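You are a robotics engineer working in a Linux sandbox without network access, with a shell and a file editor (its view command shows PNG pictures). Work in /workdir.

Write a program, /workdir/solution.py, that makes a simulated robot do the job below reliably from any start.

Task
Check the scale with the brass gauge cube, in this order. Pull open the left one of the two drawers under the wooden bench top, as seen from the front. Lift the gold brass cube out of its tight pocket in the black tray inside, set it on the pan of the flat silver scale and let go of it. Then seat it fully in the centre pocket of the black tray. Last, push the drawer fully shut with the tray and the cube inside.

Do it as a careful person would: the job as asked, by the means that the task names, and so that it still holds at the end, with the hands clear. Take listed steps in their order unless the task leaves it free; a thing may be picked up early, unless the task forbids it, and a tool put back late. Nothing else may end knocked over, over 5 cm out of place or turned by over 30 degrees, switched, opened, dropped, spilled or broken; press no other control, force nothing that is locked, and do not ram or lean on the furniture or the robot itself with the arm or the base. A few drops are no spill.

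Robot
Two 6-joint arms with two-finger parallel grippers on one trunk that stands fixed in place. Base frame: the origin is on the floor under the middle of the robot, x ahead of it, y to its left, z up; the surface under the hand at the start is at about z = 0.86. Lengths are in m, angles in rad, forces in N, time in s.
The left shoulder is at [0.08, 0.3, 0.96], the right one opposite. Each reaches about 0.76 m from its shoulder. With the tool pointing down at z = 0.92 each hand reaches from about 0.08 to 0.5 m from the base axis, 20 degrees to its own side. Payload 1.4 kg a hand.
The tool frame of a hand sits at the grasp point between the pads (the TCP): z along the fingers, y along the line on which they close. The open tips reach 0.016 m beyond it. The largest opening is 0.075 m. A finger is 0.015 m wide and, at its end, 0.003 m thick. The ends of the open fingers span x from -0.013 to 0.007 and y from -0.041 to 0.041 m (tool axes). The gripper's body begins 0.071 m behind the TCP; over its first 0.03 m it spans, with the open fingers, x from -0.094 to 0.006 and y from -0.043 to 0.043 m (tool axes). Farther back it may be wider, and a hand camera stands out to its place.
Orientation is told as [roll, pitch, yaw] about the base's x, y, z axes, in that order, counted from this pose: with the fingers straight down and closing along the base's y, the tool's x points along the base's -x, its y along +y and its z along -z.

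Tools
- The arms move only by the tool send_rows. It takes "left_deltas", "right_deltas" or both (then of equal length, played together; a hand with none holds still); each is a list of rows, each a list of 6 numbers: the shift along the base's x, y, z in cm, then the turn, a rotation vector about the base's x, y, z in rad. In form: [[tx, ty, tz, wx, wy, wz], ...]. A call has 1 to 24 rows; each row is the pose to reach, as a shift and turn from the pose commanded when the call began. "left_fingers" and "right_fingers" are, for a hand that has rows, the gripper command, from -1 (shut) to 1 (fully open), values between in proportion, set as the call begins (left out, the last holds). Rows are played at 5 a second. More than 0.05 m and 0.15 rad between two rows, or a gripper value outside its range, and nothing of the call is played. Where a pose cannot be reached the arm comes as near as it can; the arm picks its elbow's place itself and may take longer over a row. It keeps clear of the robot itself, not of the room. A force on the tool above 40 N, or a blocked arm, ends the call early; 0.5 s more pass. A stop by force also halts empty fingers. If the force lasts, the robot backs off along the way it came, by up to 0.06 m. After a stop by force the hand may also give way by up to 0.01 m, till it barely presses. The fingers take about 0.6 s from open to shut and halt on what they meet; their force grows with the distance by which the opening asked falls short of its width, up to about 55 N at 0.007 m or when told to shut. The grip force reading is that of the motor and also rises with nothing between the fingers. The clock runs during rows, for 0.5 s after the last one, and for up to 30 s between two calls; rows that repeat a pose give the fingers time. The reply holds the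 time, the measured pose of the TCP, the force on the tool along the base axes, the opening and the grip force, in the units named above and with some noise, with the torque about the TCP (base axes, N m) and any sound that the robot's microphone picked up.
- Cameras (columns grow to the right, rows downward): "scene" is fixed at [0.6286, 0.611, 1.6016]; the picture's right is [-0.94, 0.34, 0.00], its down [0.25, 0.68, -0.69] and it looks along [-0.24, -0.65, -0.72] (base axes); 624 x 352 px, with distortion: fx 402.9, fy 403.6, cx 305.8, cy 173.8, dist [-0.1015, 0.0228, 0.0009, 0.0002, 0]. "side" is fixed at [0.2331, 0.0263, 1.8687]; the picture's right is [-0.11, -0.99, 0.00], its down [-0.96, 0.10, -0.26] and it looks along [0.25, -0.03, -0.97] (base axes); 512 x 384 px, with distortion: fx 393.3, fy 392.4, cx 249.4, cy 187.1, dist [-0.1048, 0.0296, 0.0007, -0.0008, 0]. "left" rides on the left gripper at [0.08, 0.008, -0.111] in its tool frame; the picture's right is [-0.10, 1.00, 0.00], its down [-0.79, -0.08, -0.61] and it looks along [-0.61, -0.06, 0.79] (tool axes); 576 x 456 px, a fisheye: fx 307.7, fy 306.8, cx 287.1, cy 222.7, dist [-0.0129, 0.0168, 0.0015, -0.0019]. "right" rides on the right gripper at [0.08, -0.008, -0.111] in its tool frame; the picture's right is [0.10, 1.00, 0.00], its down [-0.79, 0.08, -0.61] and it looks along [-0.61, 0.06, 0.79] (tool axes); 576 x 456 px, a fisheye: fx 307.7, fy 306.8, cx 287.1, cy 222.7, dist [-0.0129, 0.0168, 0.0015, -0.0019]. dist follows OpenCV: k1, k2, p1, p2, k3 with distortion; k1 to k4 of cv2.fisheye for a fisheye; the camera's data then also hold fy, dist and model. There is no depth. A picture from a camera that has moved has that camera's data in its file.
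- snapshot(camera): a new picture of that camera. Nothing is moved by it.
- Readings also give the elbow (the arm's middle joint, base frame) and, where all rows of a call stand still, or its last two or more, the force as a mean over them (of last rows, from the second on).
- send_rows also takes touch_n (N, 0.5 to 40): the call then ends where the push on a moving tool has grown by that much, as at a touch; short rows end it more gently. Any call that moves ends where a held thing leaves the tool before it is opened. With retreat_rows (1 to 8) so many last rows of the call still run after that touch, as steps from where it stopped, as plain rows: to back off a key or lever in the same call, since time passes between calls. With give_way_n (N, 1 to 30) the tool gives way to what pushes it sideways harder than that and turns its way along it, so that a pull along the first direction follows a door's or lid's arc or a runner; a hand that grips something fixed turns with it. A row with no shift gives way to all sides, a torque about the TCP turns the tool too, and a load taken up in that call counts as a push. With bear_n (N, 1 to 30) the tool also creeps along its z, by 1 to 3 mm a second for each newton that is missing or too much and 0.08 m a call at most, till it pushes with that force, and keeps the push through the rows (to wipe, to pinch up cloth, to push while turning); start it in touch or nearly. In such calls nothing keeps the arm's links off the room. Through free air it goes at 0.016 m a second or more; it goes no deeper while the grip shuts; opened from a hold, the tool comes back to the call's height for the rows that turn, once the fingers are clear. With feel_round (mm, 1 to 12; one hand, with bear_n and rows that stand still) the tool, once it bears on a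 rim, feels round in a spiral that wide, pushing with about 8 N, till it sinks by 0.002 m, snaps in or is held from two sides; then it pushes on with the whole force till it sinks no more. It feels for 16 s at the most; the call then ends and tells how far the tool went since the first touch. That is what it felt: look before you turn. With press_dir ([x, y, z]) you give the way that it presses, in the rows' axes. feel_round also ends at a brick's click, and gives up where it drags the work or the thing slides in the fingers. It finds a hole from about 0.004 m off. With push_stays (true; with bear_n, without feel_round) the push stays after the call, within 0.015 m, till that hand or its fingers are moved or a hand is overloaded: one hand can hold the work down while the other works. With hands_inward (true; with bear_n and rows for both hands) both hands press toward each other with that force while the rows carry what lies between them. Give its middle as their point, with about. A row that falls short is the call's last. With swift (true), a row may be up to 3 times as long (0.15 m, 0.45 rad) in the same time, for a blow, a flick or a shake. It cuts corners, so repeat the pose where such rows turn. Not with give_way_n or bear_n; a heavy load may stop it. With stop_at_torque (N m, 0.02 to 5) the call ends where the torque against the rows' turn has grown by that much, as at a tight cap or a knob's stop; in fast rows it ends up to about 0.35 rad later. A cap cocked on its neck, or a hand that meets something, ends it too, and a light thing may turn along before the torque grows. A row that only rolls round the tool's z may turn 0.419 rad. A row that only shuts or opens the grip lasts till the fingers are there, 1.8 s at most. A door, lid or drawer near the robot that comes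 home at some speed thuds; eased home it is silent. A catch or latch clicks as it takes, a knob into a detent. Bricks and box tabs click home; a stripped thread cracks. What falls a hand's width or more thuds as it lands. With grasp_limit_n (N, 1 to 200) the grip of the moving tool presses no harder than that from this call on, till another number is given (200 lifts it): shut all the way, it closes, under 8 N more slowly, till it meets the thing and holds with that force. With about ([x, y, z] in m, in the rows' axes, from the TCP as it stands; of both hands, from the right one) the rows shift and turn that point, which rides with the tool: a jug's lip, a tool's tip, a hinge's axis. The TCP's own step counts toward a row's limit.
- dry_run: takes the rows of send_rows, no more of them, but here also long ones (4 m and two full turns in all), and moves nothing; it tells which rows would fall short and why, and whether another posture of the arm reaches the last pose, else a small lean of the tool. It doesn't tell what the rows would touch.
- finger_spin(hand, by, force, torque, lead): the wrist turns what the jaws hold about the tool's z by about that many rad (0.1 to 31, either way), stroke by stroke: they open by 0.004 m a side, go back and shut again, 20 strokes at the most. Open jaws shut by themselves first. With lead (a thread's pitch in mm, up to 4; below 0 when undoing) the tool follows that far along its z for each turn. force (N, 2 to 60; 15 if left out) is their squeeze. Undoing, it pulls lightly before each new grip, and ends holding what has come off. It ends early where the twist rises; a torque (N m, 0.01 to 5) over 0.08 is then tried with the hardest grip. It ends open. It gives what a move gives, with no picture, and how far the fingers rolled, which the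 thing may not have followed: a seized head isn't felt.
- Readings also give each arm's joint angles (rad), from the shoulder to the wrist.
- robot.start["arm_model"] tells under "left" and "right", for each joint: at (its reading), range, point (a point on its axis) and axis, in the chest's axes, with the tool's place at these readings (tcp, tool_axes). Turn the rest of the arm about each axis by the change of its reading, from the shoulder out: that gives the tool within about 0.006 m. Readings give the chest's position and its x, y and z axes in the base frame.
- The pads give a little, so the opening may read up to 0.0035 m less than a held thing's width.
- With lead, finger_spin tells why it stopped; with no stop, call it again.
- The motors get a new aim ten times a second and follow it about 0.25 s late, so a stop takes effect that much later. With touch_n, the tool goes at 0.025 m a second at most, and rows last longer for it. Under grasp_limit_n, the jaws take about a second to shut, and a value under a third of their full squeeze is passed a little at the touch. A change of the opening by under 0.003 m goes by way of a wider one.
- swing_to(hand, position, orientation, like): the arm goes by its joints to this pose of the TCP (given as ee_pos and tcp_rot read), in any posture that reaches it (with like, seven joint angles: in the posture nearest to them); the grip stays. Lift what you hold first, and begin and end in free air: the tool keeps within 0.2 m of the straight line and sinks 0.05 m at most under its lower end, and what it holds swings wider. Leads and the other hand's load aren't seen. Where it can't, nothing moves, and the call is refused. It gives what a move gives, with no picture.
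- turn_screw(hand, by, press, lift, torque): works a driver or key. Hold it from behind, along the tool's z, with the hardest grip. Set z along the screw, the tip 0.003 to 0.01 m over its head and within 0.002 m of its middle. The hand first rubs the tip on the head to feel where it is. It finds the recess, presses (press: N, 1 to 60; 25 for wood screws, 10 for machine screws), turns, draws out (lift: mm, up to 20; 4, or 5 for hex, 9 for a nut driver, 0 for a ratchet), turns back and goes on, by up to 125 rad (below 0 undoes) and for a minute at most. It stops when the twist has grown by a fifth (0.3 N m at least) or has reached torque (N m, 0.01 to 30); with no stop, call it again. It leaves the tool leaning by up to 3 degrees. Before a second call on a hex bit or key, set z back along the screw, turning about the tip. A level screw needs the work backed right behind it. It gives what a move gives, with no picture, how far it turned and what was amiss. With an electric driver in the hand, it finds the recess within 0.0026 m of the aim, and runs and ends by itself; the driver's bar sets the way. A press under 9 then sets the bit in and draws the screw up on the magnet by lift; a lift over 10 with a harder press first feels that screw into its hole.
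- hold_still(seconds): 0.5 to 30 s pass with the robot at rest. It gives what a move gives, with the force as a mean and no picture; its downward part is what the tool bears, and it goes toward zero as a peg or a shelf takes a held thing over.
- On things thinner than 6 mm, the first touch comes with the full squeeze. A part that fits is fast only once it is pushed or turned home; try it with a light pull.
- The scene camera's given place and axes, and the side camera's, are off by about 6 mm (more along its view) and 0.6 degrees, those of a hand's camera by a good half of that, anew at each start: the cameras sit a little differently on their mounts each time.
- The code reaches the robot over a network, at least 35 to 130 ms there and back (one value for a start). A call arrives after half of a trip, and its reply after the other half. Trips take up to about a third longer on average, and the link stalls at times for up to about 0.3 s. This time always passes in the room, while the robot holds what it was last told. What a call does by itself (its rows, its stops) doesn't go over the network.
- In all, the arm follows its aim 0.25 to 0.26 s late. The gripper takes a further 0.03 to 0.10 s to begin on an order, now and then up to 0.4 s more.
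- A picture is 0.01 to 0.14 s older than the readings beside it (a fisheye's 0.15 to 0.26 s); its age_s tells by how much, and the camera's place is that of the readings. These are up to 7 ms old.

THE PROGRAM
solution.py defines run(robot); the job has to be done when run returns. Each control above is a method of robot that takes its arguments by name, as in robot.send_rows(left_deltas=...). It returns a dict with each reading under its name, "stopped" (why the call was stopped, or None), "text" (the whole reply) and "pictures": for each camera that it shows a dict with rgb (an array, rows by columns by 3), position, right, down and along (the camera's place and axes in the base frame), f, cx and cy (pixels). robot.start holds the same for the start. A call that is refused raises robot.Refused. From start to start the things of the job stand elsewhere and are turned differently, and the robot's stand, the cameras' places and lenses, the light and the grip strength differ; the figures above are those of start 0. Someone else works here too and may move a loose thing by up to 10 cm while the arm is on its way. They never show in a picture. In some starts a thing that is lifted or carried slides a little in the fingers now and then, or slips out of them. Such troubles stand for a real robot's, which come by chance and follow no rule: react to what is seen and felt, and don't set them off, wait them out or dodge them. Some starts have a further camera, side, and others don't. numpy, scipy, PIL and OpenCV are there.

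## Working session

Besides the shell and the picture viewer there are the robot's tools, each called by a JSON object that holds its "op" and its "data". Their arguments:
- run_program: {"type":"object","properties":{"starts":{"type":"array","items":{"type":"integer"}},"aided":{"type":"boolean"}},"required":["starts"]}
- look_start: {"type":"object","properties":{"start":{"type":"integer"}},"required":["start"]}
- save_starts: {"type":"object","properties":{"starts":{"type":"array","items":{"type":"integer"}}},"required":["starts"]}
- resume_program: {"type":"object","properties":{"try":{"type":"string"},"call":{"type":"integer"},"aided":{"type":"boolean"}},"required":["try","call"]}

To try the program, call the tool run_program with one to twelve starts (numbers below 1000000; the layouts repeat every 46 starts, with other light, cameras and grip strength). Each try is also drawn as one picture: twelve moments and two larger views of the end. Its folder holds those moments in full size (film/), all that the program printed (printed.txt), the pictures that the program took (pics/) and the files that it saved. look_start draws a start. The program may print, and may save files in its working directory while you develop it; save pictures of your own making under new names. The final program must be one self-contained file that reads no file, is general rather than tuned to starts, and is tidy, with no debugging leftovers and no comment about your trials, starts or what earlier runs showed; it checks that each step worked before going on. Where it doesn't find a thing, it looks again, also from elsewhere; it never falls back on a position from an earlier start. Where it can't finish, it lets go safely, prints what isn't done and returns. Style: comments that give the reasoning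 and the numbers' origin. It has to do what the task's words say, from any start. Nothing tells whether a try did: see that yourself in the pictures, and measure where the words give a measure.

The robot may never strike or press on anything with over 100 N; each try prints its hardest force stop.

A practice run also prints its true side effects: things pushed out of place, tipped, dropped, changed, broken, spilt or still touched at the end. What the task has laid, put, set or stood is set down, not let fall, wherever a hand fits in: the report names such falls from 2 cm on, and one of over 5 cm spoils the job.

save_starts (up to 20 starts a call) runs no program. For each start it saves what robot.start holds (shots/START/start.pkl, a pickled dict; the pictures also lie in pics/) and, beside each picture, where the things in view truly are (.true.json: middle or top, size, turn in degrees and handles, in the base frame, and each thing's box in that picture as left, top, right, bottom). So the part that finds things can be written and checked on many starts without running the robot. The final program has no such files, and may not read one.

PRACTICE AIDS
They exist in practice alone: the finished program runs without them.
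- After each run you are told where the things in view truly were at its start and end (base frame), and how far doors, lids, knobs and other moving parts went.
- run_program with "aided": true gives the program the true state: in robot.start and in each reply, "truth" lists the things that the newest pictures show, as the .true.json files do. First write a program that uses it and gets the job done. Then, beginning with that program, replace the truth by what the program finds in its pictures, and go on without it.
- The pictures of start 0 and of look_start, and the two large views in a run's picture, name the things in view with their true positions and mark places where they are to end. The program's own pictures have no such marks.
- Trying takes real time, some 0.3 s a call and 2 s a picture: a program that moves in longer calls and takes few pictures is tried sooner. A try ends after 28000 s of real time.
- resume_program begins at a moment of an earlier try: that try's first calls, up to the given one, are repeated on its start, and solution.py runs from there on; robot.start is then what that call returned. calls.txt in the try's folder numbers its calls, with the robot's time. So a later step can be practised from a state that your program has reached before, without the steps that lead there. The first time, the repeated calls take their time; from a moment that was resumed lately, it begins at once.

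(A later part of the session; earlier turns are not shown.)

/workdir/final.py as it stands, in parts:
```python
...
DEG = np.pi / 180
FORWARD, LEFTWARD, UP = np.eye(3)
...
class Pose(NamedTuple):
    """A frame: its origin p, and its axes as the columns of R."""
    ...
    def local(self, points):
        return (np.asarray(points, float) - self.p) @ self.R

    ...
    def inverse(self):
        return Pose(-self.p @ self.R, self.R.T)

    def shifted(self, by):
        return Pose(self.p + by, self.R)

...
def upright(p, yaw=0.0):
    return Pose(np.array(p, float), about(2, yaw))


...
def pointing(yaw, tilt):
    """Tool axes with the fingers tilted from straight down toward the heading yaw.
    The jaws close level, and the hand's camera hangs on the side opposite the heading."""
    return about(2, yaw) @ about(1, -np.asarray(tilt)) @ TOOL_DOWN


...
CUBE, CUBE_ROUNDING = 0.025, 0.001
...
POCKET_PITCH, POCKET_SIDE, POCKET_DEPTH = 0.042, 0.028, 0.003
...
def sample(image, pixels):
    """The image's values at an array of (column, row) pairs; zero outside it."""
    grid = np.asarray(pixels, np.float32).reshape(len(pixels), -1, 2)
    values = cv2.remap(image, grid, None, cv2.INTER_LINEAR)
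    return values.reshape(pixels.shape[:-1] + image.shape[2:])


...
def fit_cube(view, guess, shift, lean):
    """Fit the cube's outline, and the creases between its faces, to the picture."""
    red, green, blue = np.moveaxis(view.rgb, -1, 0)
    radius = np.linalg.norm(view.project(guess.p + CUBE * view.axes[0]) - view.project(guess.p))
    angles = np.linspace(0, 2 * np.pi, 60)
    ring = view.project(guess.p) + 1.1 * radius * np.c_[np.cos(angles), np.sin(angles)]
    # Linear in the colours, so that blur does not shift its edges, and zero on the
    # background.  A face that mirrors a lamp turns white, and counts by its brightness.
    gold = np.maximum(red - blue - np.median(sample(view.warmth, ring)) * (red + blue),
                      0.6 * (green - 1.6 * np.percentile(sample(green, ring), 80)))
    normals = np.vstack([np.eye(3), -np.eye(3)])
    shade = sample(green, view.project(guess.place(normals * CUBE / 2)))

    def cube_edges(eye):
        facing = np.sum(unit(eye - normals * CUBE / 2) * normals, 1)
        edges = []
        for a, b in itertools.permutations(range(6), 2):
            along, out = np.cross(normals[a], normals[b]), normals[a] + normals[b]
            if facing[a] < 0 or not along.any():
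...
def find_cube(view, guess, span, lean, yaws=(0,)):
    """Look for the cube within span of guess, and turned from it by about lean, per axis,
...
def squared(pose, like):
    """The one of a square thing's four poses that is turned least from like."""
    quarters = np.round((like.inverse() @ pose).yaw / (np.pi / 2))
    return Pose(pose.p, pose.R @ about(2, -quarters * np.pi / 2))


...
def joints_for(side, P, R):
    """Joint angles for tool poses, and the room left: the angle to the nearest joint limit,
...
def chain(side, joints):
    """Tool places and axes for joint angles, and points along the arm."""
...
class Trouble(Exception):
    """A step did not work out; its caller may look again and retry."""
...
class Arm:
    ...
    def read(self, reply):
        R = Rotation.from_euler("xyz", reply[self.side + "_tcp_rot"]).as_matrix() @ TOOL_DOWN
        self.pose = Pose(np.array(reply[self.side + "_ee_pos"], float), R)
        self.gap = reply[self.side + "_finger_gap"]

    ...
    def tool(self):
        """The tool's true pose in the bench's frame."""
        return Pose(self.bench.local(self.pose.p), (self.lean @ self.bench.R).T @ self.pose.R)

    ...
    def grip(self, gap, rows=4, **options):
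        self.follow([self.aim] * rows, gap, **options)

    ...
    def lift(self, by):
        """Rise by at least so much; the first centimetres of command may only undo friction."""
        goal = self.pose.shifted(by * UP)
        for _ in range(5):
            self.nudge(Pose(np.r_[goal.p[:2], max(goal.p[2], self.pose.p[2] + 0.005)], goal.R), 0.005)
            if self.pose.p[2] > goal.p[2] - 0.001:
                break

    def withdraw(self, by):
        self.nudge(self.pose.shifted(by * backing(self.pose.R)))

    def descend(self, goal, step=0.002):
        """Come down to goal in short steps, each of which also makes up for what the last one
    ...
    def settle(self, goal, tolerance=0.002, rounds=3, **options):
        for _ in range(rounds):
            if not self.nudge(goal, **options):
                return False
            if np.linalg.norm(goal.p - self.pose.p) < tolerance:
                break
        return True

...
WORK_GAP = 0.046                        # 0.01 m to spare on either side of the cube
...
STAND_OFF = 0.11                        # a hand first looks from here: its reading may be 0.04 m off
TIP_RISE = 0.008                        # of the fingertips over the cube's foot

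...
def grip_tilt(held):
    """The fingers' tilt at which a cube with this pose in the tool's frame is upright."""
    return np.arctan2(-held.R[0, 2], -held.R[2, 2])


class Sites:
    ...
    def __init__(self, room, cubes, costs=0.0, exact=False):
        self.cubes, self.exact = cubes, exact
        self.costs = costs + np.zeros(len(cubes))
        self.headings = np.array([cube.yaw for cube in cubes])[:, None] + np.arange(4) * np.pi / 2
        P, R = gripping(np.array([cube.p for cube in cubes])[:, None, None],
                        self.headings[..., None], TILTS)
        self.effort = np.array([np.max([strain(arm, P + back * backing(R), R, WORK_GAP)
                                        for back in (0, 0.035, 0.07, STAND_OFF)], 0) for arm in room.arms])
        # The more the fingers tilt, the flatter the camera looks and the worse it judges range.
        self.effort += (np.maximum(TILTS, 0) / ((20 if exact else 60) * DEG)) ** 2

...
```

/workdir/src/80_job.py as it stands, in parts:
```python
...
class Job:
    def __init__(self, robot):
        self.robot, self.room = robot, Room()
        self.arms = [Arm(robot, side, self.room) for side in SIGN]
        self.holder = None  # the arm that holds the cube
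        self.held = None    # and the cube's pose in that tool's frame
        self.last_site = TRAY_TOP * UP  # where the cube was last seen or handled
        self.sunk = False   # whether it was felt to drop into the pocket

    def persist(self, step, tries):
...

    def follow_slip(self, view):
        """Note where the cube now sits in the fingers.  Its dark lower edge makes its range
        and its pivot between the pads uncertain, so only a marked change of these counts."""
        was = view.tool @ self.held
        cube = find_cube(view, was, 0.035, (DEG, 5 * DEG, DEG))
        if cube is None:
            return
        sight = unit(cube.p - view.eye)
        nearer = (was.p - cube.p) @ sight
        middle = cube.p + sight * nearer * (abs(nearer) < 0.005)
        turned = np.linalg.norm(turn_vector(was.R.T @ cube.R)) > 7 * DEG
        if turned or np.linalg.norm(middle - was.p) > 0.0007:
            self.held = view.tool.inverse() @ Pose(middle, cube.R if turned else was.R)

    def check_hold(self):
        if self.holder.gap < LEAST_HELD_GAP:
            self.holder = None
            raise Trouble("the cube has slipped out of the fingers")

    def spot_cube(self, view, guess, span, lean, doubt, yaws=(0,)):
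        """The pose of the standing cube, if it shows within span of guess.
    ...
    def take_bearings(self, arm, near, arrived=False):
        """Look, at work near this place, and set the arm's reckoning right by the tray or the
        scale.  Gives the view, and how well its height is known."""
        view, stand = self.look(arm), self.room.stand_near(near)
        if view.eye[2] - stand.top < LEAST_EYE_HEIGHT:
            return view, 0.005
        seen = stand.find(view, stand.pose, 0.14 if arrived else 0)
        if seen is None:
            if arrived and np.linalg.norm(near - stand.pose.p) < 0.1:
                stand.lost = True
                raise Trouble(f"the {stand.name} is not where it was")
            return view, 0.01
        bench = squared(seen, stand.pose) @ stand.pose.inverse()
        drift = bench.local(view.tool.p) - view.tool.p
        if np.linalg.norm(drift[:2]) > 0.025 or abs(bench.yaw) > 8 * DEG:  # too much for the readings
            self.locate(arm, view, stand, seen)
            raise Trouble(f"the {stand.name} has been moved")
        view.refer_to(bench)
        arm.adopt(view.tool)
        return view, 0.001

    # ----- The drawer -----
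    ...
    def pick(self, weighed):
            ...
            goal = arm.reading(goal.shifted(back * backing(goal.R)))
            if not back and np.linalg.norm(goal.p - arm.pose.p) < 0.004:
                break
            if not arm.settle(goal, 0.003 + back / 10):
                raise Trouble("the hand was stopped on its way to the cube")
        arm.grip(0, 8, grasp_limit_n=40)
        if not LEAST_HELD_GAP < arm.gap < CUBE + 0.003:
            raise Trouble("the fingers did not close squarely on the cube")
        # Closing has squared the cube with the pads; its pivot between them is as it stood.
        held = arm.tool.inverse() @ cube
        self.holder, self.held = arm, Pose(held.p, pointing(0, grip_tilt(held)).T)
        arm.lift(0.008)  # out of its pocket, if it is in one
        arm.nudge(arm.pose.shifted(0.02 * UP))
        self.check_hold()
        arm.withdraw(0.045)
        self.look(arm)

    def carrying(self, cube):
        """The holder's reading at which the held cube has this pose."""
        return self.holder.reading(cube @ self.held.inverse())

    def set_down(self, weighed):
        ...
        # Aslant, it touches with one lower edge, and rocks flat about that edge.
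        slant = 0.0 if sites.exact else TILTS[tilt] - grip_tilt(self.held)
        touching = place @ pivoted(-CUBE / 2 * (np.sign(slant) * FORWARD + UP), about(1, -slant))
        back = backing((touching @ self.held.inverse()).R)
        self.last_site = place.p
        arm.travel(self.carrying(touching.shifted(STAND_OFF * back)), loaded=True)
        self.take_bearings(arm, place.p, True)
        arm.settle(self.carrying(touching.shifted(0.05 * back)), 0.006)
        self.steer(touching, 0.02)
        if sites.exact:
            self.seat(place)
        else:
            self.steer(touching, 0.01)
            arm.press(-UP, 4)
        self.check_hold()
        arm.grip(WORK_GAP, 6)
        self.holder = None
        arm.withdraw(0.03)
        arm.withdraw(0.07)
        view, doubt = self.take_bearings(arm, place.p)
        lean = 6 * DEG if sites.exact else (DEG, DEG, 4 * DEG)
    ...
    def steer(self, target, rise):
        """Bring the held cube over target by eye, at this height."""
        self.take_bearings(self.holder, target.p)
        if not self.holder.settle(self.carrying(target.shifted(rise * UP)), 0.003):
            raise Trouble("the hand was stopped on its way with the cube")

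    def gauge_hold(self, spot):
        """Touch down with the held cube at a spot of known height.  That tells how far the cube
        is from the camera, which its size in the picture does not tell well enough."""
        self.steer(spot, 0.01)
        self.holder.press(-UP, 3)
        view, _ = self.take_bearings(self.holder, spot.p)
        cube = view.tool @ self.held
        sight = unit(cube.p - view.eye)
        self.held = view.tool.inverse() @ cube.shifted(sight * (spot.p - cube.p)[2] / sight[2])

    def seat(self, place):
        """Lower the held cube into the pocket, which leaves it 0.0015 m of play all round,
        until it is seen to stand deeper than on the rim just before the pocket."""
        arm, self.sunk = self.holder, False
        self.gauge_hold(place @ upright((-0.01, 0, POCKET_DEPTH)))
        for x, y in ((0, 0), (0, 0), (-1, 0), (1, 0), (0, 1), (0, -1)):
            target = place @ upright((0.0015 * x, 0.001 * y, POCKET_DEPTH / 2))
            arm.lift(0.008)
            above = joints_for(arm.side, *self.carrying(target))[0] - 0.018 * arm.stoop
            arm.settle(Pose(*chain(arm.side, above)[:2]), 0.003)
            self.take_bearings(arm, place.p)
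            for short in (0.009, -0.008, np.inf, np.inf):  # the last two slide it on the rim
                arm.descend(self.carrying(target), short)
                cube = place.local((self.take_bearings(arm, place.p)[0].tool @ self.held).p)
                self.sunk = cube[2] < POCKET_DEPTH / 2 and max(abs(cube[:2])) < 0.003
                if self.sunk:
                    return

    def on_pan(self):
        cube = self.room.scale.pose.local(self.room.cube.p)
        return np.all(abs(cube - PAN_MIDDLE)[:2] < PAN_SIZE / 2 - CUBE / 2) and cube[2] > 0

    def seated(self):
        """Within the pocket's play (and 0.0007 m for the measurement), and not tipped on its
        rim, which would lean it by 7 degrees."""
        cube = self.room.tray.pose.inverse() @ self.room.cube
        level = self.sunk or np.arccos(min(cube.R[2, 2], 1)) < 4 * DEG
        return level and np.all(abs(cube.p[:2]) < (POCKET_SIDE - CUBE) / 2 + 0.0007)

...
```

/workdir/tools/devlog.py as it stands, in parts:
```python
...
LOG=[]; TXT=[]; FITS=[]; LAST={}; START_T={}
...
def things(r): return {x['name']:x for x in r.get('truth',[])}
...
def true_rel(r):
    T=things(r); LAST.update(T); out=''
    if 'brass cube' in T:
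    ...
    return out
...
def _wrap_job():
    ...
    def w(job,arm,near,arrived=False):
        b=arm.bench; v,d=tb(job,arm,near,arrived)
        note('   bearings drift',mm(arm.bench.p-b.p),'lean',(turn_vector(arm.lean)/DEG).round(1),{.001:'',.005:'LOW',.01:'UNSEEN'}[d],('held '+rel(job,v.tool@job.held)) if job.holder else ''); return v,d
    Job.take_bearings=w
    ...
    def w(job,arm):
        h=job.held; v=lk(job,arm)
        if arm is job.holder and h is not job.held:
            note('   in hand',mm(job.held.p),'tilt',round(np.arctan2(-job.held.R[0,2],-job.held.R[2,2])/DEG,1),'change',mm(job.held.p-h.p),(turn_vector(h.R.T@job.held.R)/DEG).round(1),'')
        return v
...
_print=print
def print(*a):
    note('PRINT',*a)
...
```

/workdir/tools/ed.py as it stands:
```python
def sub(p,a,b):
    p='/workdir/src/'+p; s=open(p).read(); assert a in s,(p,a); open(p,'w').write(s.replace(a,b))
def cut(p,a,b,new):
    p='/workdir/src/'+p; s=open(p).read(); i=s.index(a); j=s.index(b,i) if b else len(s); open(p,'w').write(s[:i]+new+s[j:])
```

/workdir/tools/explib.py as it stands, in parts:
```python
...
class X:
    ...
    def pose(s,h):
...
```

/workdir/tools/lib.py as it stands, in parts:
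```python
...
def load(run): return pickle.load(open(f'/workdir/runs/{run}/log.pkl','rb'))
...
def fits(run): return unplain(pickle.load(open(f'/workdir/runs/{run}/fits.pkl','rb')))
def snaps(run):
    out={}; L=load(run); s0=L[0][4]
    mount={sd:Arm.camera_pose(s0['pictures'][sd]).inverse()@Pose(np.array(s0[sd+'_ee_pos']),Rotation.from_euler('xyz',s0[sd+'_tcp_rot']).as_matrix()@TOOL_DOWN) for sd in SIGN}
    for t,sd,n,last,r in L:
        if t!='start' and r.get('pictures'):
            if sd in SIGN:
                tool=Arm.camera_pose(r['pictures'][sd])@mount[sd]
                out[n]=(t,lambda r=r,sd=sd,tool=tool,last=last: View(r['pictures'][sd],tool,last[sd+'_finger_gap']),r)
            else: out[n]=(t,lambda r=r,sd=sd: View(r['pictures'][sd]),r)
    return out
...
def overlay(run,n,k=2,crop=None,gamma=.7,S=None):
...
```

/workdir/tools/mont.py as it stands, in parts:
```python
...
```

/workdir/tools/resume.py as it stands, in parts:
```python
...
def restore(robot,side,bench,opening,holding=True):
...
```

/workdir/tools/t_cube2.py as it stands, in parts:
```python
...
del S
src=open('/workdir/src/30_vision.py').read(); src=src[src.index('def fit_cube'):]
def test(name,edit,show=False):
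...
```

```bash
cd /workdir && cat > /tmp/e.py <<'EOF'
exec(open('/workdir/tools/ed.py').read())
sub('30_vision.py','''    # Linear in the colours, so that blur does not shift its edges, and zero on the
    # background.  A face that mirrors a lamp turns white, and counts by its brightness.
    gold = np.maximum(red - blue - np.median(sample(view.warmth, ring)) * (red + blue),
                      0.6 * (green - 1.6 * np.percentile(sample(green, ring), 80)))
''','''    # Linear in the colours, so that blur does not shift its edges, and at most zero on the
    # background.  A face that mirrors a lamp turns white, and counts by its brightness.
    warmth = max(np.percentile(sample(view.warmth, ring), 85), 0.1)
    gold = np.maximum(red - blue - warmth * (red + blue),
                      0.6 * (green - 1.6 * np.percentile(sample(green, ring), 80)))
''')
cut('80_job.py','    def follow_slip','    def check_hold','''    def follow_slip(self, view):
        """Note where the cube now sits in the fingers.  Between the pads it can only pivot."""
        cube = find_cube(view, view.tool @ self.held, 0.035, (DEG, 5 * DEG, DEG))
        if cube is not None:
            self.note_hold(view.tool, cube)

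    def note_hold(self, tool, cube):
        held = tool.inverse() @ cube
        self.held = Pose(held.p, pointing(0, grip_tilt(held)).T)

''')
sub('80_job.py','''        # Closing has squared the cube with the pads; its pivot between them is as it stood.
        held = arm.tool.inverse() @ cube
        self.holder, self.held = arm, Pose(held.p, pointing(0, grip_tilt(held)).T)
''','''        self.holder = arm
        self.note_hold(arm.tool, cube)
''')
sub('80_job.py','''        return view, 0.001
''','''        return view, 0.001 + 0.03 * np.linalg.norm(near - stand.pose.p)  # 2 degrees of lean
''')
sub('70_plan.py' if 0 else '72_transfer.py','((20 if exact else 60) * DEG)','((15 if exact else 60) * DEG)')
s=open('/workdir/tools/devlog.py').read().replace("{.001:'',.005:'LOW',.01:'UNSEEN'}[d]","{.005:'LOW',.01:'UNSEEN'}.get(d,'')").replace("if arm is job.holder and h is not job.held:","if arm is job.holder and h is not job.held and (np.linalg.norm(h.p-job.held.p)>0.002 or abs(grip_tilt(h)-grip_tilt(job.held))>4*DEG):")
open('/workdir/tools/devlog.py','w').write(s)
EOF
python3 /tmp/e.py; for r in 0 5 7 11 28; do python3 tools/st.py 014_start$r 0 999 | grep spot | tail -1 | cut -c1-120; done
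cat > /tmp/exp.py <<'EOF'
def _run(robot):
    job,arm,place=restore(robot,'right',upright((.714,-.03,0),-45*DEG),.436)
    TILT=[40,20,8,20,8,28,20,8]
    offs=[None,None,None,(3,0),(-3,0),(0,3),(2.5,-2.5),None]
    for tilt,off in zip(TILT,offs):
        n0=LOG[-1][2]
        if job.holder is None:
            job.best_grip=lambda w:(0,arm,squared(job.room.cube,place).yaw,tilt*DEG); job.pick(True)
        job.steer(place,0.04); job.steer(place,0.02); n1=LOG[-1][2]
        job.gauge_hold=lambda spot:None
        if off is None: job.seat(place)
        else:
            t=place@upright((off[0]/1000,off[1]/1000,0.003))
            for short in (0.009,-0.008):
                job.take_bearings(arm,place.p); arm.descend(job.carrying(t),short)
            job.take_bearings(arm,place.p)
        held=[l for l in TXT if 'bearings' in l][-1].split('held')[1]; n2=LOG[-1][2]
        arm.grip(WORK_GAP,6); job.holder=None; arm.withdraw(0.03); out=''
        for back in (0.03,0.04):
            arm.withdraw(back)
            v,doubt=job.take_bearings(arm,place.p); r=LOG[-1][4]; q=things(r).get('black sample tray middle centre pocket',{})
            job.room.cube=job.spot_cube(v,place,0.025,6*DEG,doubt); out+=TXT[-1]
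        _print(' '.join(f"{tilt} {off} calls {n2-n1} held{held} => {true_rel(r)[15:]} tray {q.get('top')[:2]} {out}".split()))
EOF
sh build.sh; cat final.py tools/devlog.py tools/resume.py /tmp/exp.py > solution.py; sed -n 84,90p runs/014_start0/calls.txt | cut -c1-100
```

```text
220 set_d [0.7 -0.7 12] y-1.0 t0 |  spot [1.4 -1.1 12.4] y0.4 [-2.4 0.3] PRINT Done: seat the cube in the centre pocket 
173 set_d [0.9 1.1 12] y1.0 t0 |  spot [0.4 1.4 12.4] y1.2 [-0.3 -2.3] PRINT Done: seat the cube in the centre pocket PR
293 set_d [0 -1 12] y0.0 t0 |  spot [0.4 -0.9 12.6] y-0.5 [-1.2 0.2] PRINT Done: seat the cube in the centre pocket STOP
347 set_d [0 0 12] y0.0 t0 |  spot [0.4 0.5 12.5] y-0.1 [1 0.3] PRINT Done: seat the cube in the centre pocket G04 G75 P
134 set_d [1 0 12] y0.0 t0 |  spot [1.3 -0 12.5] y-0.6 [-0.6 0.2] PRINT Done: seat the cube in the centre pocket PRINT D
84 158.7 s send_rows
85 159.5 s send_rows
86 160.3 s send_rows
87 160.8 s snapshot
88 162.4 s send_rows
89 163.2 s send_rows
90 164.0 s send_rows
```

{"op": "resume_program", "data": {"try": "014_start0", "call": 86, "aided": true}}

```text
start 0: the program crashed; ended at 188 s after 31 calls; force stops 0; side effects: sample tray is still touched; brass cube is still touched; picture: runs/021_start0/film.png
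truly, at the start (base frame, m): left inspection bench drawer middle [0.851, -0.167, 0.737], slid to 0.0 (shut 0.0, open 0.445); parts scale pan top [0.684, -0.26, 0.878], turned -135.0 degrees; parts scale tare button middle [0.572, -0.226, 0.879], slid to -0.0 (shut 0.0, open 0.002); hand brush middle [0.318, -0.502, 0.899], turned -132.0 degrees; parts scale middle [0.672, -0.247, 0.869], turned -135.0 degrees; inspection card middle [0.537, -0.636, 0.86], turned -131.0 degrees; right inspection bench drawer middle [0.35, -0.667, 0.737], slid to 0.0 (shut 0.0, open 0.445)
truly, at the end (base frame, m): left inspection bench drawer middle [0.542, 0.142, 0.737], slid to 0.4366 (shut 0.0, open 0.445); brass cube middle [0.5, -0.035, 0.73], turned -133.0 degrees; parts scale pan top [0.684, -0.26, 0.878], turned -135.0 degrees; black sample tray middle centre pocket top [0.499, -0.035, 0.715], turned -133.0 degrees; black sample tray middle [0.499, -0.035, 0.712], turned -133.0 degrees; plastic cube middle [0.558, -0.033, 0.727], turned -133.0 degrees; steel cube middle [0.497, 0.024, 0.727], turned -133.0 degrees; parts scale tare button middle [0.572, -0.226, 0.879], slid to -0.0 (shut 0.0, open 0.002); parts scale middle [0.672, -0.247, 0.869], turned -135.0 degrees; blue cube tray middle [0.841, -0.064, 0.865], turned -135.0 degrees
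truly, parts that move: left inspection bench drawer slides from 0 (shut) to 445 (open) mm: 0 at the start, 0 to 436.6 on the way, 436.6 at the end; parts scale tare button slides from 0 (shut) to 2 (open) mm: -0 at the start, -0 to -0 on the way, -0 at the end; right inspection bench drawer slides from 0 (shut) to 445 (open) mm: 0 at the start, 0 to 0 on the way, 0 at the end; press ram slides from 0 (shut) to 38 (open) mm: -0 at the start, -0 to -0 on the way, -0 at the end; press lever turns from 0 (shut) to 90 (open) degrees: -0 at the start, -0 to -0 on the way, -0 at the end
solution.py:938: RuntimeWarning: invalid value encountered in scalar multiply
  down = min(down, 0.003) * (down > 0.002 and aside < 0.003)
  r = _umath_linalg.det(a, signature=signature)
Traceback (most recent call last):
  File "solution.py", line 1780, in run
    try: _run(Spy(robot))
         ~~~~^^^^^^^^^^^^
  File "solution.py", line 1819, in _run
    if off is None: job.seat(place)
                    ~~~~~~~~^^^^^^^
  File "solution.py", line 1644, in seat
    arm.descend(self.carrying(target), short)
    ~~~~~~~~~~~^^^^^^^^^^^^^^^^^^^^^^^^^^^^^^
  File "solution.py", line 942, in descend
    self.bend(change + down * self.stoop)
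    ~~~~~~~~~^^^^^^^^^^^^^^^^^^^^^^^^^^^^
  File "solution.py", line 916, in bend
    if not self.line(Pose(*chain(self.side, joints_for(self.side, *self.aim)[0] + change)[:2]),
           ~~~~~~~~~^^^^^^^^^^^^^^^^^^^^^^^^^^^^^^^^^^^^^^^^^^^^^^^^^^^^^^^^^^^^^^^^^^^^^^^^^^^
  File "solution.py", line 882, in line
    shift, spin = goal.p - start.p, turn_vector(goal.R @ start.R.T)
                                    ~~~~~~~~~~~^^^^^^^^^^^^^^^^^^^^
  File "solution.py", line 36, in turn_vector
    return Rotation.from_matrix(R).as_rotvec()
           ~~~~~~~~~~~~~~~~~~~~^^^
  File "scipy/spatial/transform/_rotation.pyx", line 1159, in scipy.spatial.transform._rotation.Rotation.from_matrix
numpy.linalg.LinAlgError: SVD did not converge
```

```bash
cd /workdir && cat > /tmp/e.py <<'EOF'
exec(open('/workdir/tools/ed.py').read())
sub('60_motion.py','down = min(down, 0.003) * (down > 0.002 and aside < 0.003)','down = min(down, 0.003) if down > 0.002 and aside < 0.003 else 0')
EOF
python3 /tmp/e.py; cut -c1-170 runs/021_start0/log.txt | sed -n 7,48p; cat > /tmp/a.py <<'EOF'
exec(open('/workdir/tools/lib.py').read())
for run in ['021_start0']+[f'014_start{i}' for i in (0,5,7,11,28)]:
    o=[];last=0
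    for n,name,a,r,t0,t1 in fits(run):
        if name=='find_cube' and r is not None and a[1]==0.035:
            tips=r.local(t1.place([[0.007,0,0.016],[-0.013,0,0.016]]))
            if n>last+12: o.append((n,round((tips[:,2].min()+CUBE/2)*1000),round(tips[:,0].mean()*1000)))
            last=n
    print(run,o)
EOF
python3 /tmp/a.py
```

```text
#6 t=165.5 r settle<steer<_run n=3 d=[ 3.5 -5.4 20.8] p=[0.5012, -0.0351, 0.7659] F=[1.0, 0.4, -3.1] gap=0.0246/33.0  
#7 t=166.5 r settle<steer<_run n=2 d=[ 0.8  1.5 10.2] p=[0.5025, -0.034, 0.7767] F=[0.9, 2.1, -3.5] gap=0.0246/33.1  
#8 snap right take_bearings<steer<_run TRUE cube rel [ 0.  0. 52.] yaw -1.0 tilt 1
   bearings drift [ 0.5 -0.4  0.2] lean [ 0.3 -1.6 -0.5]  held [-0.3  0.5 52.7] yaw 0.0 lean [0.9 0.4]
#9 t=168.8 r settle<steer<_run n=3 d=[ -0.2  -0.5 -20.2] p=[0.5049, -0.0315, 0.7686] F=[1.3, 2.7, -0.2] gap=0.0246/33.1  
#10 t=169.8 r settle<steer<_run n=2 d=[ -2.4  -2.5 -12.5] p=[0.5011, -0.0341, 0.7568] F=[-2.2, -0.9, -0.7] gap=0.0246/33.2  
#11 t=170.8 r bend<lift<seat n=2 d=[2.4 2.  7.6] p=[0.5024, -0.0344, 0.7587] F=[-1.1, -1.6, -1.7] gap=0.0246/33.0  
#12 t=171.8 r bend<lift<seat n=2 d=[1.8 1.5 5.8] p=[0.5044, -0.0327, 0.7612] F=[1.4, 1.2, -2.6] gap=0.0246/33.2  
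#13 t=172.8 r bend<lift<seat n=2 d=[1.7 1.4 5.7] p=[0.5051, -0.0331, 0.7617] F=[3.4, 3.0, -3.8] gap=0.0246/33.1  
#14 t=173.8 r bend<lift<seat n=2 d=[1.6 1.4 5.7] p=[0.5062, -0.0325, 0.7651] F=[0.3, 0.1, -3.2] gap=0.0246/33.1  
#15 t=174.8 r settle<seat<_run n=2 d=[  2.    3.2 -10.4] p=[0.5107, -0.0275, 0.7633] F=[0.6, 0.6, -1.9] gap=0.0246/32.9  
#16 t=175.6 r settle<seat<_run n=1 d=[-2.5 -1.8 -8.6] p=[0.5102, -0.0286, 0.7635] F=[-0.5, 0.6, -0.7] gap=0.0246/33.2  
#17 t=176.4 r settle<seat<_run n=1 d=[-2.  -0.7 -8.8] p=[0.5075, -0.0296, 0.7532] F=[-2.3, -3.0, -0.5] gap=0.0246/33.1  
#18 snap right take_bearings<seat<_run TRUE cube rel [ 3.   5.6 30. ] yaw -1.0 tilt 2
   bearings drift [-1.3  2.4 -0.7] lean [ 0.2 -1.4 -0.4]  held [ 3.   6.3 30.1] yaw -0.2 lean [-1. -2.]
#19 t=178.3 r bend<descend<seat n=1 d=[-2.1  0.8 -4.1] p=[0.5068, -0.0284, 0.7518] F=[-0.9, -2.2, 1.0] gap=0.0246/33.1  
#20 t=179.1 r bend<descend<seat n=1 d=[-1.6 -0.2 -3.2] p=[0.5049, -0.0283, 0.7486] F=[-7.8, -7.4, 1.1] gap=0.0246/33.0  
#21 t=179.9 r bend<descend<seat n=1 d=[-0.7 -1.2 -3.1] p=[0.5051, -0.0284, 0.7457] F=[0.0, -1.0, -0.4] gap=0.0246/32.6  
#22 t=180.7 r bend<descend<seat n=1 d=[-1.  -1.1 -0.4] p=[0.5041, -0.0293, 0.7447] F=[0.2, -0.3, -0.3] gap=0.0246/33.2  
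#23 snap right take_bearings<seat<_run TRUE cube rel [ 0.8  3.5 21. ] yaw -1.0 tilt 1
   bearings drift [-0.3  0.2  0.1] lean [ 0.1 -1.7 -0.3]  held [ 0.5  4.3 21.7] yaw -0.2 lean [ 1.  -1.3]
#24 t=182.6 r bend<descend<seat n=1 d=[-1.1 -0.9 -1.3] p=[0.5016, -0.0308, 0.7425] F=[-0.6, -2.2, -1.5] gap=0.0246/33.2  
#25 t=183.4 r bend<descend<seat n=1 d=[ 0.6  0.2 -2.1] p=[0.5033, -0.029, 0.7421] F=[2.0, 0.8, -0.1] gap=0.0246/33.4  
#26 t=184.3 r bend<descend<seat n=1 d=[-1.4 -1.8 -2.4] p=[0.5012, -0.032, 0.7386] F=[-7.4, -7.8, 2.4] gap=0.0246/33.0  
#27 t=185.1 r bend<descend<seat n=1 d=[-0.7  0.  -3. ] p=[0.5009, -0.0316, 0.7384] F=[-4.0, -4.2, 1.4] gap=0.0246/33.2  
#28 t=185.9 r bend<descend<seat n=1 d=[-0.4 -0.4 -2.9] p=[0.5012, -0.0315, 0.7384] F=[-1.0, -0.5, 1.5] gap=0.0246/33.2  
#29 t=186.7 r bend<descend<seat n=1 d=[-0.8 -0.6 -3. ] p=[0.5015, -0.032, 0.7382] F=[-1.4, 0.0, 3.0] gap=0.0246/33.0  
#30 t=187.5 r bend<descend<seat n=1 d=[-1.3 -0.2 -3.3] p=[0.5016, -0.0323, 0.7378] F=[-1.7, -1.9, 3.8] gap=0.0246/32.8  
#31 snap right take_bearings<seat<_run TRUE cube rel [ 0.7  0.7 15. ] yaw 0.0 tilt 1
   bearings drift [-0.1 -0.7 -0.6] lean [ 0.2 -1.9 -0.1]  held [ 0.6  0.6 15.2] yaw 0.0 lean [0.3 0.4]
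Traceback (most recent call last):
  File "solution.py", line 1780, in run
    try: _run(Spy(robot))
         ~~~~^^^^^^^^^^^^
  File "solution.py", line 1819, in _run
    if off is None: job.seat(place)
                    ~~~~~~~~^^^^^^^
  File "solution.py", line 1644, in seat
    arm.descend(self.carrying(target), short)
    ~~~~~~~~~~~^^^^^^^^^^^^^^^^^^^^^^^^^^^^^^
  File "solution.py", line 942, in descend
    self.bend(change + down * self.stoop)
021_start0 []
014_start0 [(44, 6, 5), (77, 4, 12)]
014_start5 [(33, 7, 9), (66, 4, 9), (96, 4, 13), (127, 7, 5)]
014_start7 [(37, 7, 7), (67, 2, 9), (101, 0, 6), (256, 6, 4)]
014_start11 [(52, 12, 11), (82, 6, 15), (120, 3, 4), (151, 8, 3), (310, 5, 1)]
014_start28 [(36, 10, 6), (66, 6, 20), (98, 3, 4)]
```

```bash
cd /workdir && cat > /tmp/e.py <<'EOF'
exec(open('/workdir/tools/ed.py').read())
sub('72_transfer.py','TIP_RISE = 0.008                        # of the fingertips over the cube\'s foot','TIP_RISE = 0.011                        # of the fingertips over the cube\'s foot')
cut('80_job.py','    def gauge_hold','    def on_pan','''    def seat(self, place):
        """Lower the held cube into the pocket, which leaves it 0.0015 m of play all round,
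        until it is seen to be in, or squarely over it with the fingers on the rim."""
        arm, target = self.holder, place.shifted(POCKET_DEPTH / 2 * UP)
        for attempt in range(5):
            if attempt:
                arm.lift(0.008)
            above = joints_for(arm.side, *self.carrying(target))[0] - 0.018 * arm.stoop
            arm.settle(Pose(*chain(arm.side, above)[:2]), 0.003)
            self.take_bearings(arm, place.p)
            for short in (0.009, -0.008, np.inf, np.inf):  # the last two slide it on the rim
                arm.descend(self.carrying(target), short)
                cube = place.local((self.take_bearings(arm, place.p)[0].tool @ self.held).p)
                aside = max(abs(cube[:2]))
                if (cube[2] < 0.0015 and aside < 0.0022) or (cube[2] < 0.005 and aside < 0.0008):
                    return
        raise Trouble("the cube does not go into the pocket")

''')
sub('80_job.py','''        self.sunk = False   # whether it was felt to drop into the pocket
''','')
sub('80_job.py','level = self.sunk or np.arccos','level = np.arccos')
sub('80_job.py','''        self.steer(touching, 0.02)
        if sites.exact:
            self.seat(place)
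        else:
''','''        self.steer(touching, 0.025)
        if sites.exact:
            self.seat(place)
        else:
''')
EOF
python3 /tmp/e.py; sh build.sh; sed -i 's/TILT=\[40,20,8,20,8,28,20,8\]/TILT=[40,20,8,20,8,28,20,8,28,20]/; s/(2.5,-2.5),None\]/(2.5,-2.5),None,None,None]/' /tmp/exp.py; cat final.py tools/devlog.py tools/resume.py /tmp/exp.py > solution.py
```

```text
(no output)
```

{"op": "resume_program", "data": {"try": "014_start0", "call": 86, "aided": true}}

```text
start 0: the program crashed; ended at 585 s after 443 calls; force stops 0; side effects: none; picture: runs/022_start0/film.png
truly, at the start (base frame, m): left inspection bench drawer middle [0.851, -0.167, 0.737], slid to 0.0 (shut 0.0, open 0.445); parts scale pan top [0.684, -0.26, 0.878], turned -135.0 degrees; parts scale tare button middle [0.572, -0.226, 0.879], slid to -0.0 (shut 0.0, open 0.002); hand brush middle [0.318, -0.502, 0.899], turned -132.0 degrees; parts scale middle [0.672, -0.247, 0.869], turned -135.0 degrees; inspection card middle [0.537, -0.636, 0.86], turned -131.0 degrees; right inspection bench drawer middle [0.35, -0.667, 0.737], slid to 0.0 (shut 0.0, open 0.445)
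truly, at the end (base frame, m): left inspection bench drawer middle [0.542, 0.142, 0.737], slid to 0.4368 (shut 0.0, open 0.445); brass cube middle [0.497, -0.039, 0.729], turned -134.0 degrees; parts scale pan top [0.684, -0.26, 0.878], turned -135.0 degrees; black sample tray middle centre pocket top [0.492, -0.036, 0.715], turned -134.0 degrees; black sample tray middle [0.492, -0.036, 0.712], turned -134.0 degrees; plastic cube middle [0.552, -0.035, 0.727], turned -134.0 degrees; steel cube middle [0.492, 0.023, 0.727], turned -135.0 degrees; parts scale tare button middle [0.572, -0.226, 0.879], slid to -0.0 (shut 0.0, open 0.002); parts scale middle [0.672, -0.247, 0.869], turned -135.0 degrees; blue cube tray middle [0.841, -0.064, 0.865], turned -135.0 degrees
truly, parts that move: left inspection bench drawer slides from 0 (shut) to 445 (open) mm: 0 at the start, 0 to 436.8 on the way, 436.8 at the end; parts scale tare button slides from 0 (shut) to 2 (open) mm: -0 at the start, -0 to -0 on the way, -0 at the end; right inspection bench drawer slides from 0 (shut) to 445 (open) mm: 0 at the start, 0 to 0 on the way, 0 at the end
40 None calls 172 held [-0.5 0.1 15.3] yaw 0.5 lean [-0.4 0.3] => [ 1.4 -0. 12. ] yaw 0.0 tilt 0 tray [0.494, -0.034] spot [ 1.8 0.2 12.2] yaw -0.4 lean [-4. 1.1] spot [ 0.7 -0.1 12.6] yaw -0.5 lean [-3.5 0.4]
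20 None calls 58 held [ 0.3 -1.1 13.1] yaw -0.2 lean [0.6 0.4] => [ 1.4 -1.4 12. ] yaw 0.0 tilt 0 tray [0.494, -0.034] spot [ 0.6 -1.1 12.7] yaw 0.5 lean [-2.2 0.5] spot [ 0.7 -1.6 13.3] yaw -1.6 lean [5.6 1.7]
8 None calls 69 held [-1.2 -0.6 13.5] yaw -0.0 lean [-0.2 -1.9] => [ 0. 0. 12.] yaw -1.0 tilt 0 tray [0.493, -0.035] spot [-0.9 -0.7 12.9] yaw 0.5 lean [-2.1 0.4] spot [-1.8 -0.7 13.1] yaw -0.2 lean [-2.7 0. ]
20 (3, 0) calls 15 held [ 3. 0. 16.3] yaw -0.2 lean [-0.7 0.5] => [ 2.1 -0.7 14. ] yaw 0.0 tilt 7 tray [0.493, -0.035] spot [ 2.2 -1.7 12.9] yaw -1.9 lean [-9.6 3.3] spot [ 2. -1.9 13.1] yaw -2.6 lean [-11. 3.5]
Traceback (most recent call last):
  File "solution.py", line 1769, in run
    try: _run(Spy(robot))
         ~~~~^^^^^^^^^^^^
  File "solution.py", line 1805, in _run
    job.best_grip=lambda w:(0,arm,squared(job.room.cube,place).yaw,tilt*DEG); job.pick(True)
                                                                              ~~~~~~~~^^^^^^
  File "solution.py", line 1575, in pick
    self.look(arm)
    ~~~~~~~~~^^^^^
  File "solution.py", line 1739, in w
    h=job.held; v=lk(job,arm)
                  ~~^^^^^^^^^
  File "solution.py", line 1288, in look
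    self.check_hold()
    ~~~~~~~~~~~~~~~^^
  File "solution.py", line 1306, in check_hold
    raise Trouble("the cube has slipped out of the fingers")
<run_path>.Trouble: the cube has slipped out of the fingers
```

```bash
cd /workdir && python3 tools/st.py 022_start0 0 999 | cut -c1-130 | grep -v "pick\b.*spot" | head -60; tail -32 runs/022_start0/log.txt | head -18 | cut -c1-200
```

```text
2 resto [-6.3 0.9 32] y-1.0 t1
3 resto [-6.3 0.9 32] y-1.0 t1
4 resto [-6.3 0.9 32] y-1.0 t1
5 steer [-6.3 0.9 32] y-1.0 t1 |  [-6.8 1.3 32.1] y-0.3 [-1.2 0.2]
9 steer [0.6 -2.1 51] y-1.0 t0 |  [1.4 -1.5 51.2] y-0.2 [-0.3 0.6]
14 seat [0.2 5.7 31] y-1.0 t2 |  [0.1 5.9 31.7] y-0.2 [-0.6 -1.8]
19 seat [-0.6 3.6 20] y-1.0 t1 |  [-1.8 3.4 20.8] y-0.3 [2.3 -0.9]
28 seat [2.1 0.6 15] y-1.0 t2 |  [1.5 0.7 15.4] y-0.0 [-0.4 0]
34 seat [2.1 0.6 15] y-1.0 t2 |  [0.8 0.6 15.5] y-0.4 [0.2 -0]
36 seat [2.1 0.6 15] y-1.0 t2 |  [1.1 0.6 15.4] y-0.4 [0.1 -0]
43 seat [-0.4 9.2 31] y0.0 t3 |  [-1.4 9.1 31.7] y0.3 [-1.1 -2.3]
53 seat [-0.5 5 21] y0.0 t2 |  [-1.6 4.8 22] y0.1 [0.3 -1.6]
60 seat [0 0 15] y0.0 t1 |  [-0.9 0.4 15.6] y-0.1 [1.1 -0.1]
82 seat [0.7 0.7 15] y0.0 t2 |  [-0.4 1 15.3] y0.5 [-0.3 0]
83 seat [0.7 0.7 15] y0.0 t2 |  [-0.2 0.9 15.4] y0.5 [-0.2 0]
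91 seat [2.3 7.7 31] y0.0 t3 |  [1.3 7.8 31.4] y0.0 [-2.4 -2.1]
100 seat [0.1 4.2 24] y0.0 t2 |  [-1.2 4.6 24.7] y-0.3 [1.2 -1.5]
109 seat [4.2 -0.1 15] y0.0 t1 |  [3.4 0.6 15.6] y-0.5 [0.1 0.2]
121 seat [2.1 0.7 15] y0.0 t2 |  [1.5 0.8 15.3] y-0.4 [0 0.4]
127 seat [2.1 0.7 15] y0.0 t2 |  [1 0.7 15.2] y-0.4 [0.4 0.6]
136 seat [0.2 9.9 31] y1.0 t3 |  [0.1 10.1 31] y1.3 [-1.5 -2.1]
159 seat [1.5 4.2 21] y0.0 t2 |  [0.4 4.6 21.8] y-0.2 [1 -1.8]
167 seat [2.9 1.4 15] y0.0 t2 |  [1.7 1.1 15.7] y-0.1 [-0.3 -0.8]
176 seat [2.9 1.4 15] y0.0 t2 |  [1.2 1.3 15.6] y-0.2 [-0.1 -0.4]
184 seat [0.7 -0.7 15] y0.0 t2 |  [-0.5 0.1 15.3] y0.5 [-0.4 0.3] G458
188 _run [1.4 -0 12] y0.0 t0 |  spot [1.8 0.2 12.2] y-0.4 [-4 1.1]
190 _run [1.4 -0 12] y0.0 t0 |  spot [0.7 -0.1 12.6] y-0.5 [-3.5 0.4]
207 pick [-2.8 2.9 84] y0.0 t1
208 steer [-2.8 2.9 84] y0.0 t1 |  [-3.2 2.7 84.2] y0.4 [-1.5 -0.6]
212 steer [-2.1 0.7 54] y0.0 t2 |  [-2 1 53.9] y0.1 [1 0.2]
219 seat [3.7 9.1 32] y0.0 t3 |  [3.1 8.8 32.4] y-0.3 [-2.4 -2.2]
228 seat [0.8 4.9 26] y0.0 t3 |  [0.2 5 26.2] y0.0 [-0 -1.8]
236 seat [2.2 2.1 16] y-1.0 t3 |  [1.1 1.5 15.8] y-0.3 [0.2 -0.6]
241 seat [2.2 2.1 16] y0.0 t2 |  [0.9 1.6 15.9] y-0.2 [-0.2 -0.4]
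244 seat [2.2 2.1 16] y0.0 t2 |  [1 1.7 15.8] y-0.0 [-0.5 -0.2]
252 seat [0.9 9.2 31] y0.0 t3 |  [0.5 9.4 31.4] y0.3 [-0.7 -2.3]
262 seat [0.1 4.2 24] y0.0 t3 |  [-0 4.4 24.4] y-0.2 [0.3 -1]
273 seat [1.4 -1.4 13] y0.0 t2 |  [0.3 -1.1 13.1] y-0.2 [0.6 0.4] G455
277 _run [1.4 -1.4 12] y0.0 t0 |  spot [0.6 -1.1 12.7] y0.5 [-2.2 0.5]
279 _run [1.4 -1.4 12] y0.0 t0 |  spot [0.7 -1.6 13.3] y-1.6 [5.6 1.7]
297 pick [0.7 0.7 82] y0.0 t0 | slip [-1.1 -0.9 0.8] [0 8.4 0]
298 steer [0.7 0.7 82] y0.0 t0 |  [2.6 0.6 82.1] y-0.0 [9.2 -0.1]
302 steer [-2.1 3.6 59] y0.0 t10 |  [-1.1 3.7 59.5] y-0.3 [-1.6 -0.6]
307 seat [-1.3 5.7 29] y0.0 t9 |  [-0.8 5.9 29.1] y0.4 [-1.5 -1.7]
315 seat [0.1 4.2 19] y0.0 t9 |  [0 3.6 19.8] y0.1 [-1.2 -1.4]
321 seat [0 2.8 17] y0.0 t8 |  [0.2 2.6 17.1] y-0.1 [-1.1 -1.2]
323 seat [0 2.8 17] y0.0 t7 |  [0.4 2.7 17.1] y-0.2 [-0.7 -1]
326 seat [0.7 2.1 17] y0.0 t7 |  [0.8 2.3 16.5] y-0.2 [-1.1 -1]
333 seat [1.6 8.5 34] y0.0 t7 |  [0.8 5.9 31.9] y0.2 [-2.2 -1.9]
349 seat [2.9 4.2 21] y0.0 t5 |  [2.3 3.7 21.1] y-0.2 [-0.8 -1.7]
357 seat [0.7 2.1 16] y0.0 t4 |  [0.5 2.5 15.7] y-0.1 [-3.8 -0.4]
361 seat [-0.7 0.7 15] y0.0 t2 |  [-0.9 0.3 14.5] y0.3 [-1.7 -1.2]
373 seat [0 0 13] y0.0 t2 |  [-1.2 -0.6 13.5] y-0.0 [-0.2 -1.9] G458
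377 _run [0 0 12] y-1.0 t0 |  spot [-0.9 -0.7 12.9] y0.5 [-2.1 0.4]
379 _run [0 0 12] y-1.0 t0 |  spot [-1.8 -0.7 13.1] y-0.2 [-2.7 0]
397 pick [-3.5 -0.6 82] y0.0 t0
398 steer [-3.5 -0.6 82] y0.0 t0 |  [-3.1 -1.4 81.8] y-0.2 [-0.3 -0.5]
402 steer [-2.8 1.5 51] y0.0 t1 |  [-3 0.8 50.9] y0.4 [-0.2 0.4]
405 _run [0 0 33] y0.0 t1 |  [0.4 0.3 32.6] y0.0 [-1.2 0.6]
#434 t=573.5 r settle<pick<_run n=1 d=[-2.7 -1.7 -1.5] p=[0.4925, -0.0337, 0.7388] F=[-4.3, -0.8, 1.7] gap=0.0458/0.1  
#435 snap right take_bearings<pick<_run TRUE cube rel [ 2.1 -0.7 14. ] yaw 0.0 tilt 7
   bearings drift [-0.2  0.  -0.1] lean [-0.2 -1.3 -1.5]  
   spot [ 3.  -1.4 12.6] yaw 0.7 lean [-1.5  0.1]
#436 t=577.4 r grip<pick<_run n=8 d=[0. 0. 0.] p=[0.4927, -0.0346, 0.7388] F=[-0.6, 0.7, 1.6] gap=0.0246/32.1  
#437 t=578.4 r bend<lift<pick n=2 d=[3.1 1.8 7.6] p=[0.4926, -0.0343, 0.7391] F=[-9.1, -5.3, 0.1] gap=0.0246/32.1  
#438 t=579.3 r bend<lift<pick n=2 d=[2.9 1.6 7.4] p=[0.4943, -0.0341, 0.7414] F=[10.8, 6.9, -3.4] gap=0.0246/32.5  
#439 t=580.3 r bend<lift<pick n=2 d=[2.2 1.2 5.7] p=[0.4926, -0.0345, 0.7406] F=[-3.0, -0.5, -2.8] gap=0.0246/32.3  
#440 t=581.4 r bend<lift<pick n=2 d=[2.2 1.2 6. ] p=[0.4952, -0.0338, 0.7468] F=[10.7, 8.1, -5.2] gap=0.0246/32.7  
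#441 t=582.6 r pick<_run<_run_code n=3 d=[ 0.  0. 20.] p=[0.4934, -0.034, 0.7643] F=[-6.3, -3.8, -2.8] gap=0.0246/32.2  
#442 t=584.4 r withdraw<pick<_run n=5 d=[-2.7  2.3 44.9] p=[0.4946, -0.0325, 0.81] F=[-4.7, -2.9, -0.2] gap=0.0002/18.4 stopped in row 5 (right hand): the held thing left the tool; the commanded pose 
#443 snap right pick<_run<_run_code TRUE cube rel [ 5.7  1.3 14. ] yaw 0.0 tilt 9
Traceback (most recent call last):
  File "solution.py", line 1769, in run
    try: _run(Spy(robot))
         ~~~~^^^^^^^^^^^^
  File "solution.py", line 1805, in _run
    job.best_grip=lambda w:(0,arm,squared(job.room.cube,place).yaw,tilt*DEG); job.pick(True)
```

```bash
cd /workdir && grep -n "spot" -B2 runs/022_start0/log.txt | grep snap | tail -9 | cut -c1-100; cat > /tmp/a.py <<'EOF'
exec(open('/workdir/tools/lib.py').read())
S=snaps('022_start0')
ims=[overlay('022_start0',n,k,c,.55,S) for n,k,c in ((297,4,50),(302,4,50),(321,4,50),(373,4,50),(188,5,40),(279,8,25),(377,5,40),(421,5,40))if n in S]
while len(ims)<8: ims.append(ims[0]*0)
cv2.imwrite('/tmp/ov.png',np.vstack([np.hstack(ims[:4]),np.hstack(ims[4:])]))
EOF
python3 /tmp/a.py
```

```text
459-#384 snap right take_bearings<pick<_run TRUE cube rel [ 0.  0. 12.] yaw -1.0 tilt 0
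463-#386 snap right take_bearings<pick<_run TRUE cube rel [ 0.  0. 12.] yaw -1.0 tilt 0
468-#389 snap right take_bearings<pick<_run TRUE cube rel [ 0.  0. 12.] yaw -1.0 tilt 0
509-#423 snap right take_bearings<_run<_run_code TRUE cube rel [ 2.1 -0.7 14. ] yaw 0.0 tilt 7
513-#425 snap right take_bearings<_run<_run_code TRUE cube rel [ 2.1 -0.7 14. ] yaw 0.0 tilt 7
517-#427 snap right take_bearings<pick<_run TRUE cube rel [ 2.1 -0.7 14. ] yaw 0.0 tilt 7
521-#429 snap right take_bearings<pick<_run TRUE cube rel [ 2.1 -0.7 14. ] yaw 0.0 tilt 7
526-#432 snap right take_bearings<pick<_run TRUE cube rel [ 2.1 -0.7 14. ] yaw 0.0 tilt 7
531-#435 snap right take_bearings<pick<_run TRUE cube rel [ 2.1 -0.7 14. ] yaw 0.0 tilt 7Traceback (most recent call last):
  File "/tmp/a.py", line 2, in <module>
    S=snaps('022_start0')
  File "<string>", line 32, in snaps
KeyError: 'left'
```

View /tmp/ov.png

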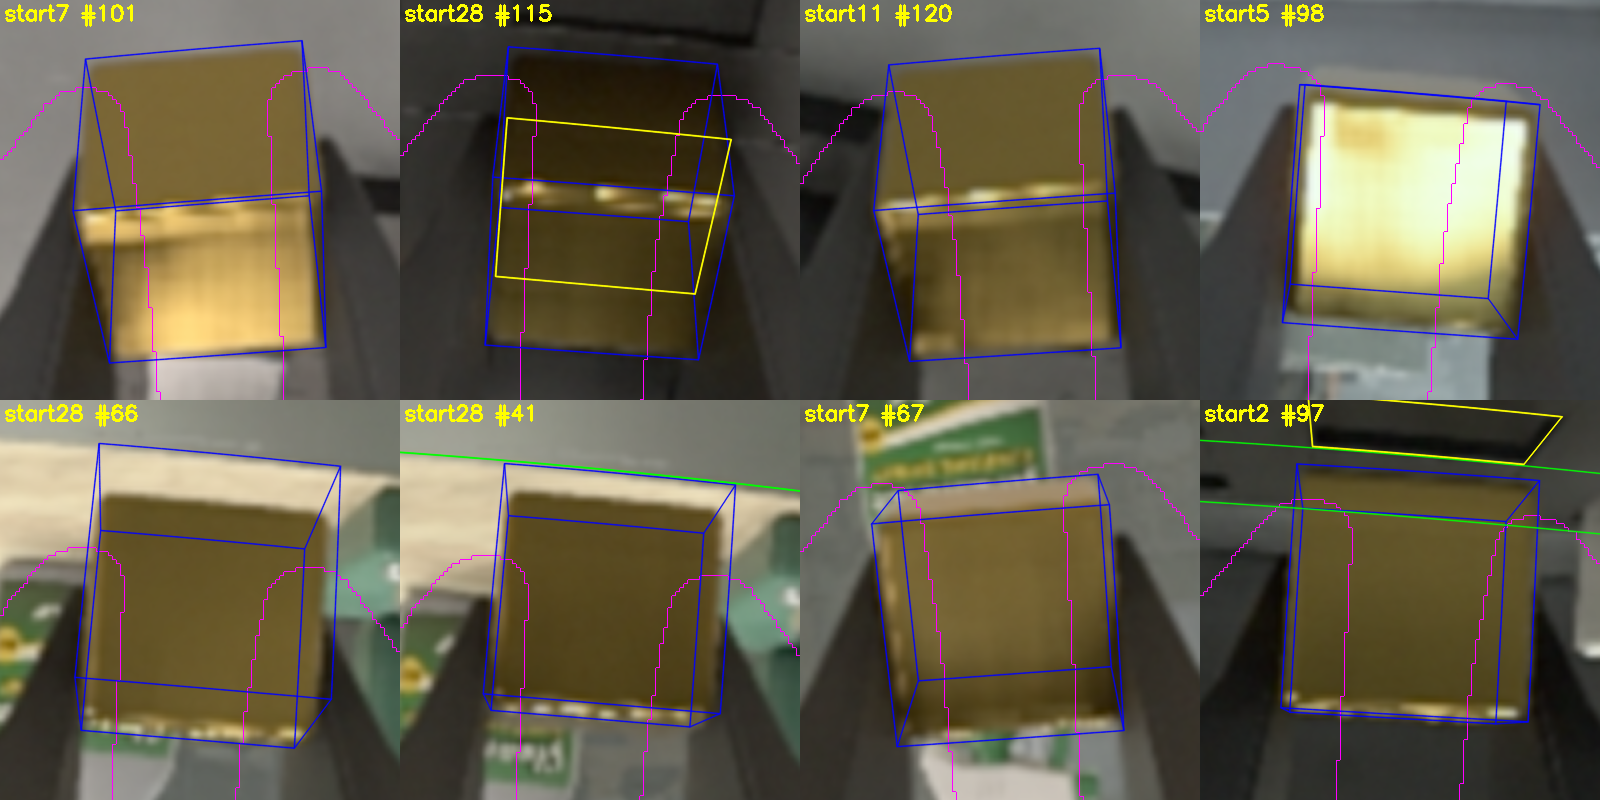

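```bash
cd /workdir && python3 - <<'EOF'
s=open('tools/lib.py').read()
s=s.replace("out={}; L=load(run); s0=L[0][4]\n","out={}; L=load(run); s0=L[0][4]\n    if 'left' not in s0.get('pictures',{}): s0=dict(L[1][4]); s0['pictures']={**L[2][4]['pictures'],**L[3][4]['pictures']}\n")
open('tools/lib.py','w').write(s)
EOF
sed -i 's/(421,5,40)/(423,5,40)/' /tmp/a.py; python3 /tmp/a.py
```

```text
(no output)
```

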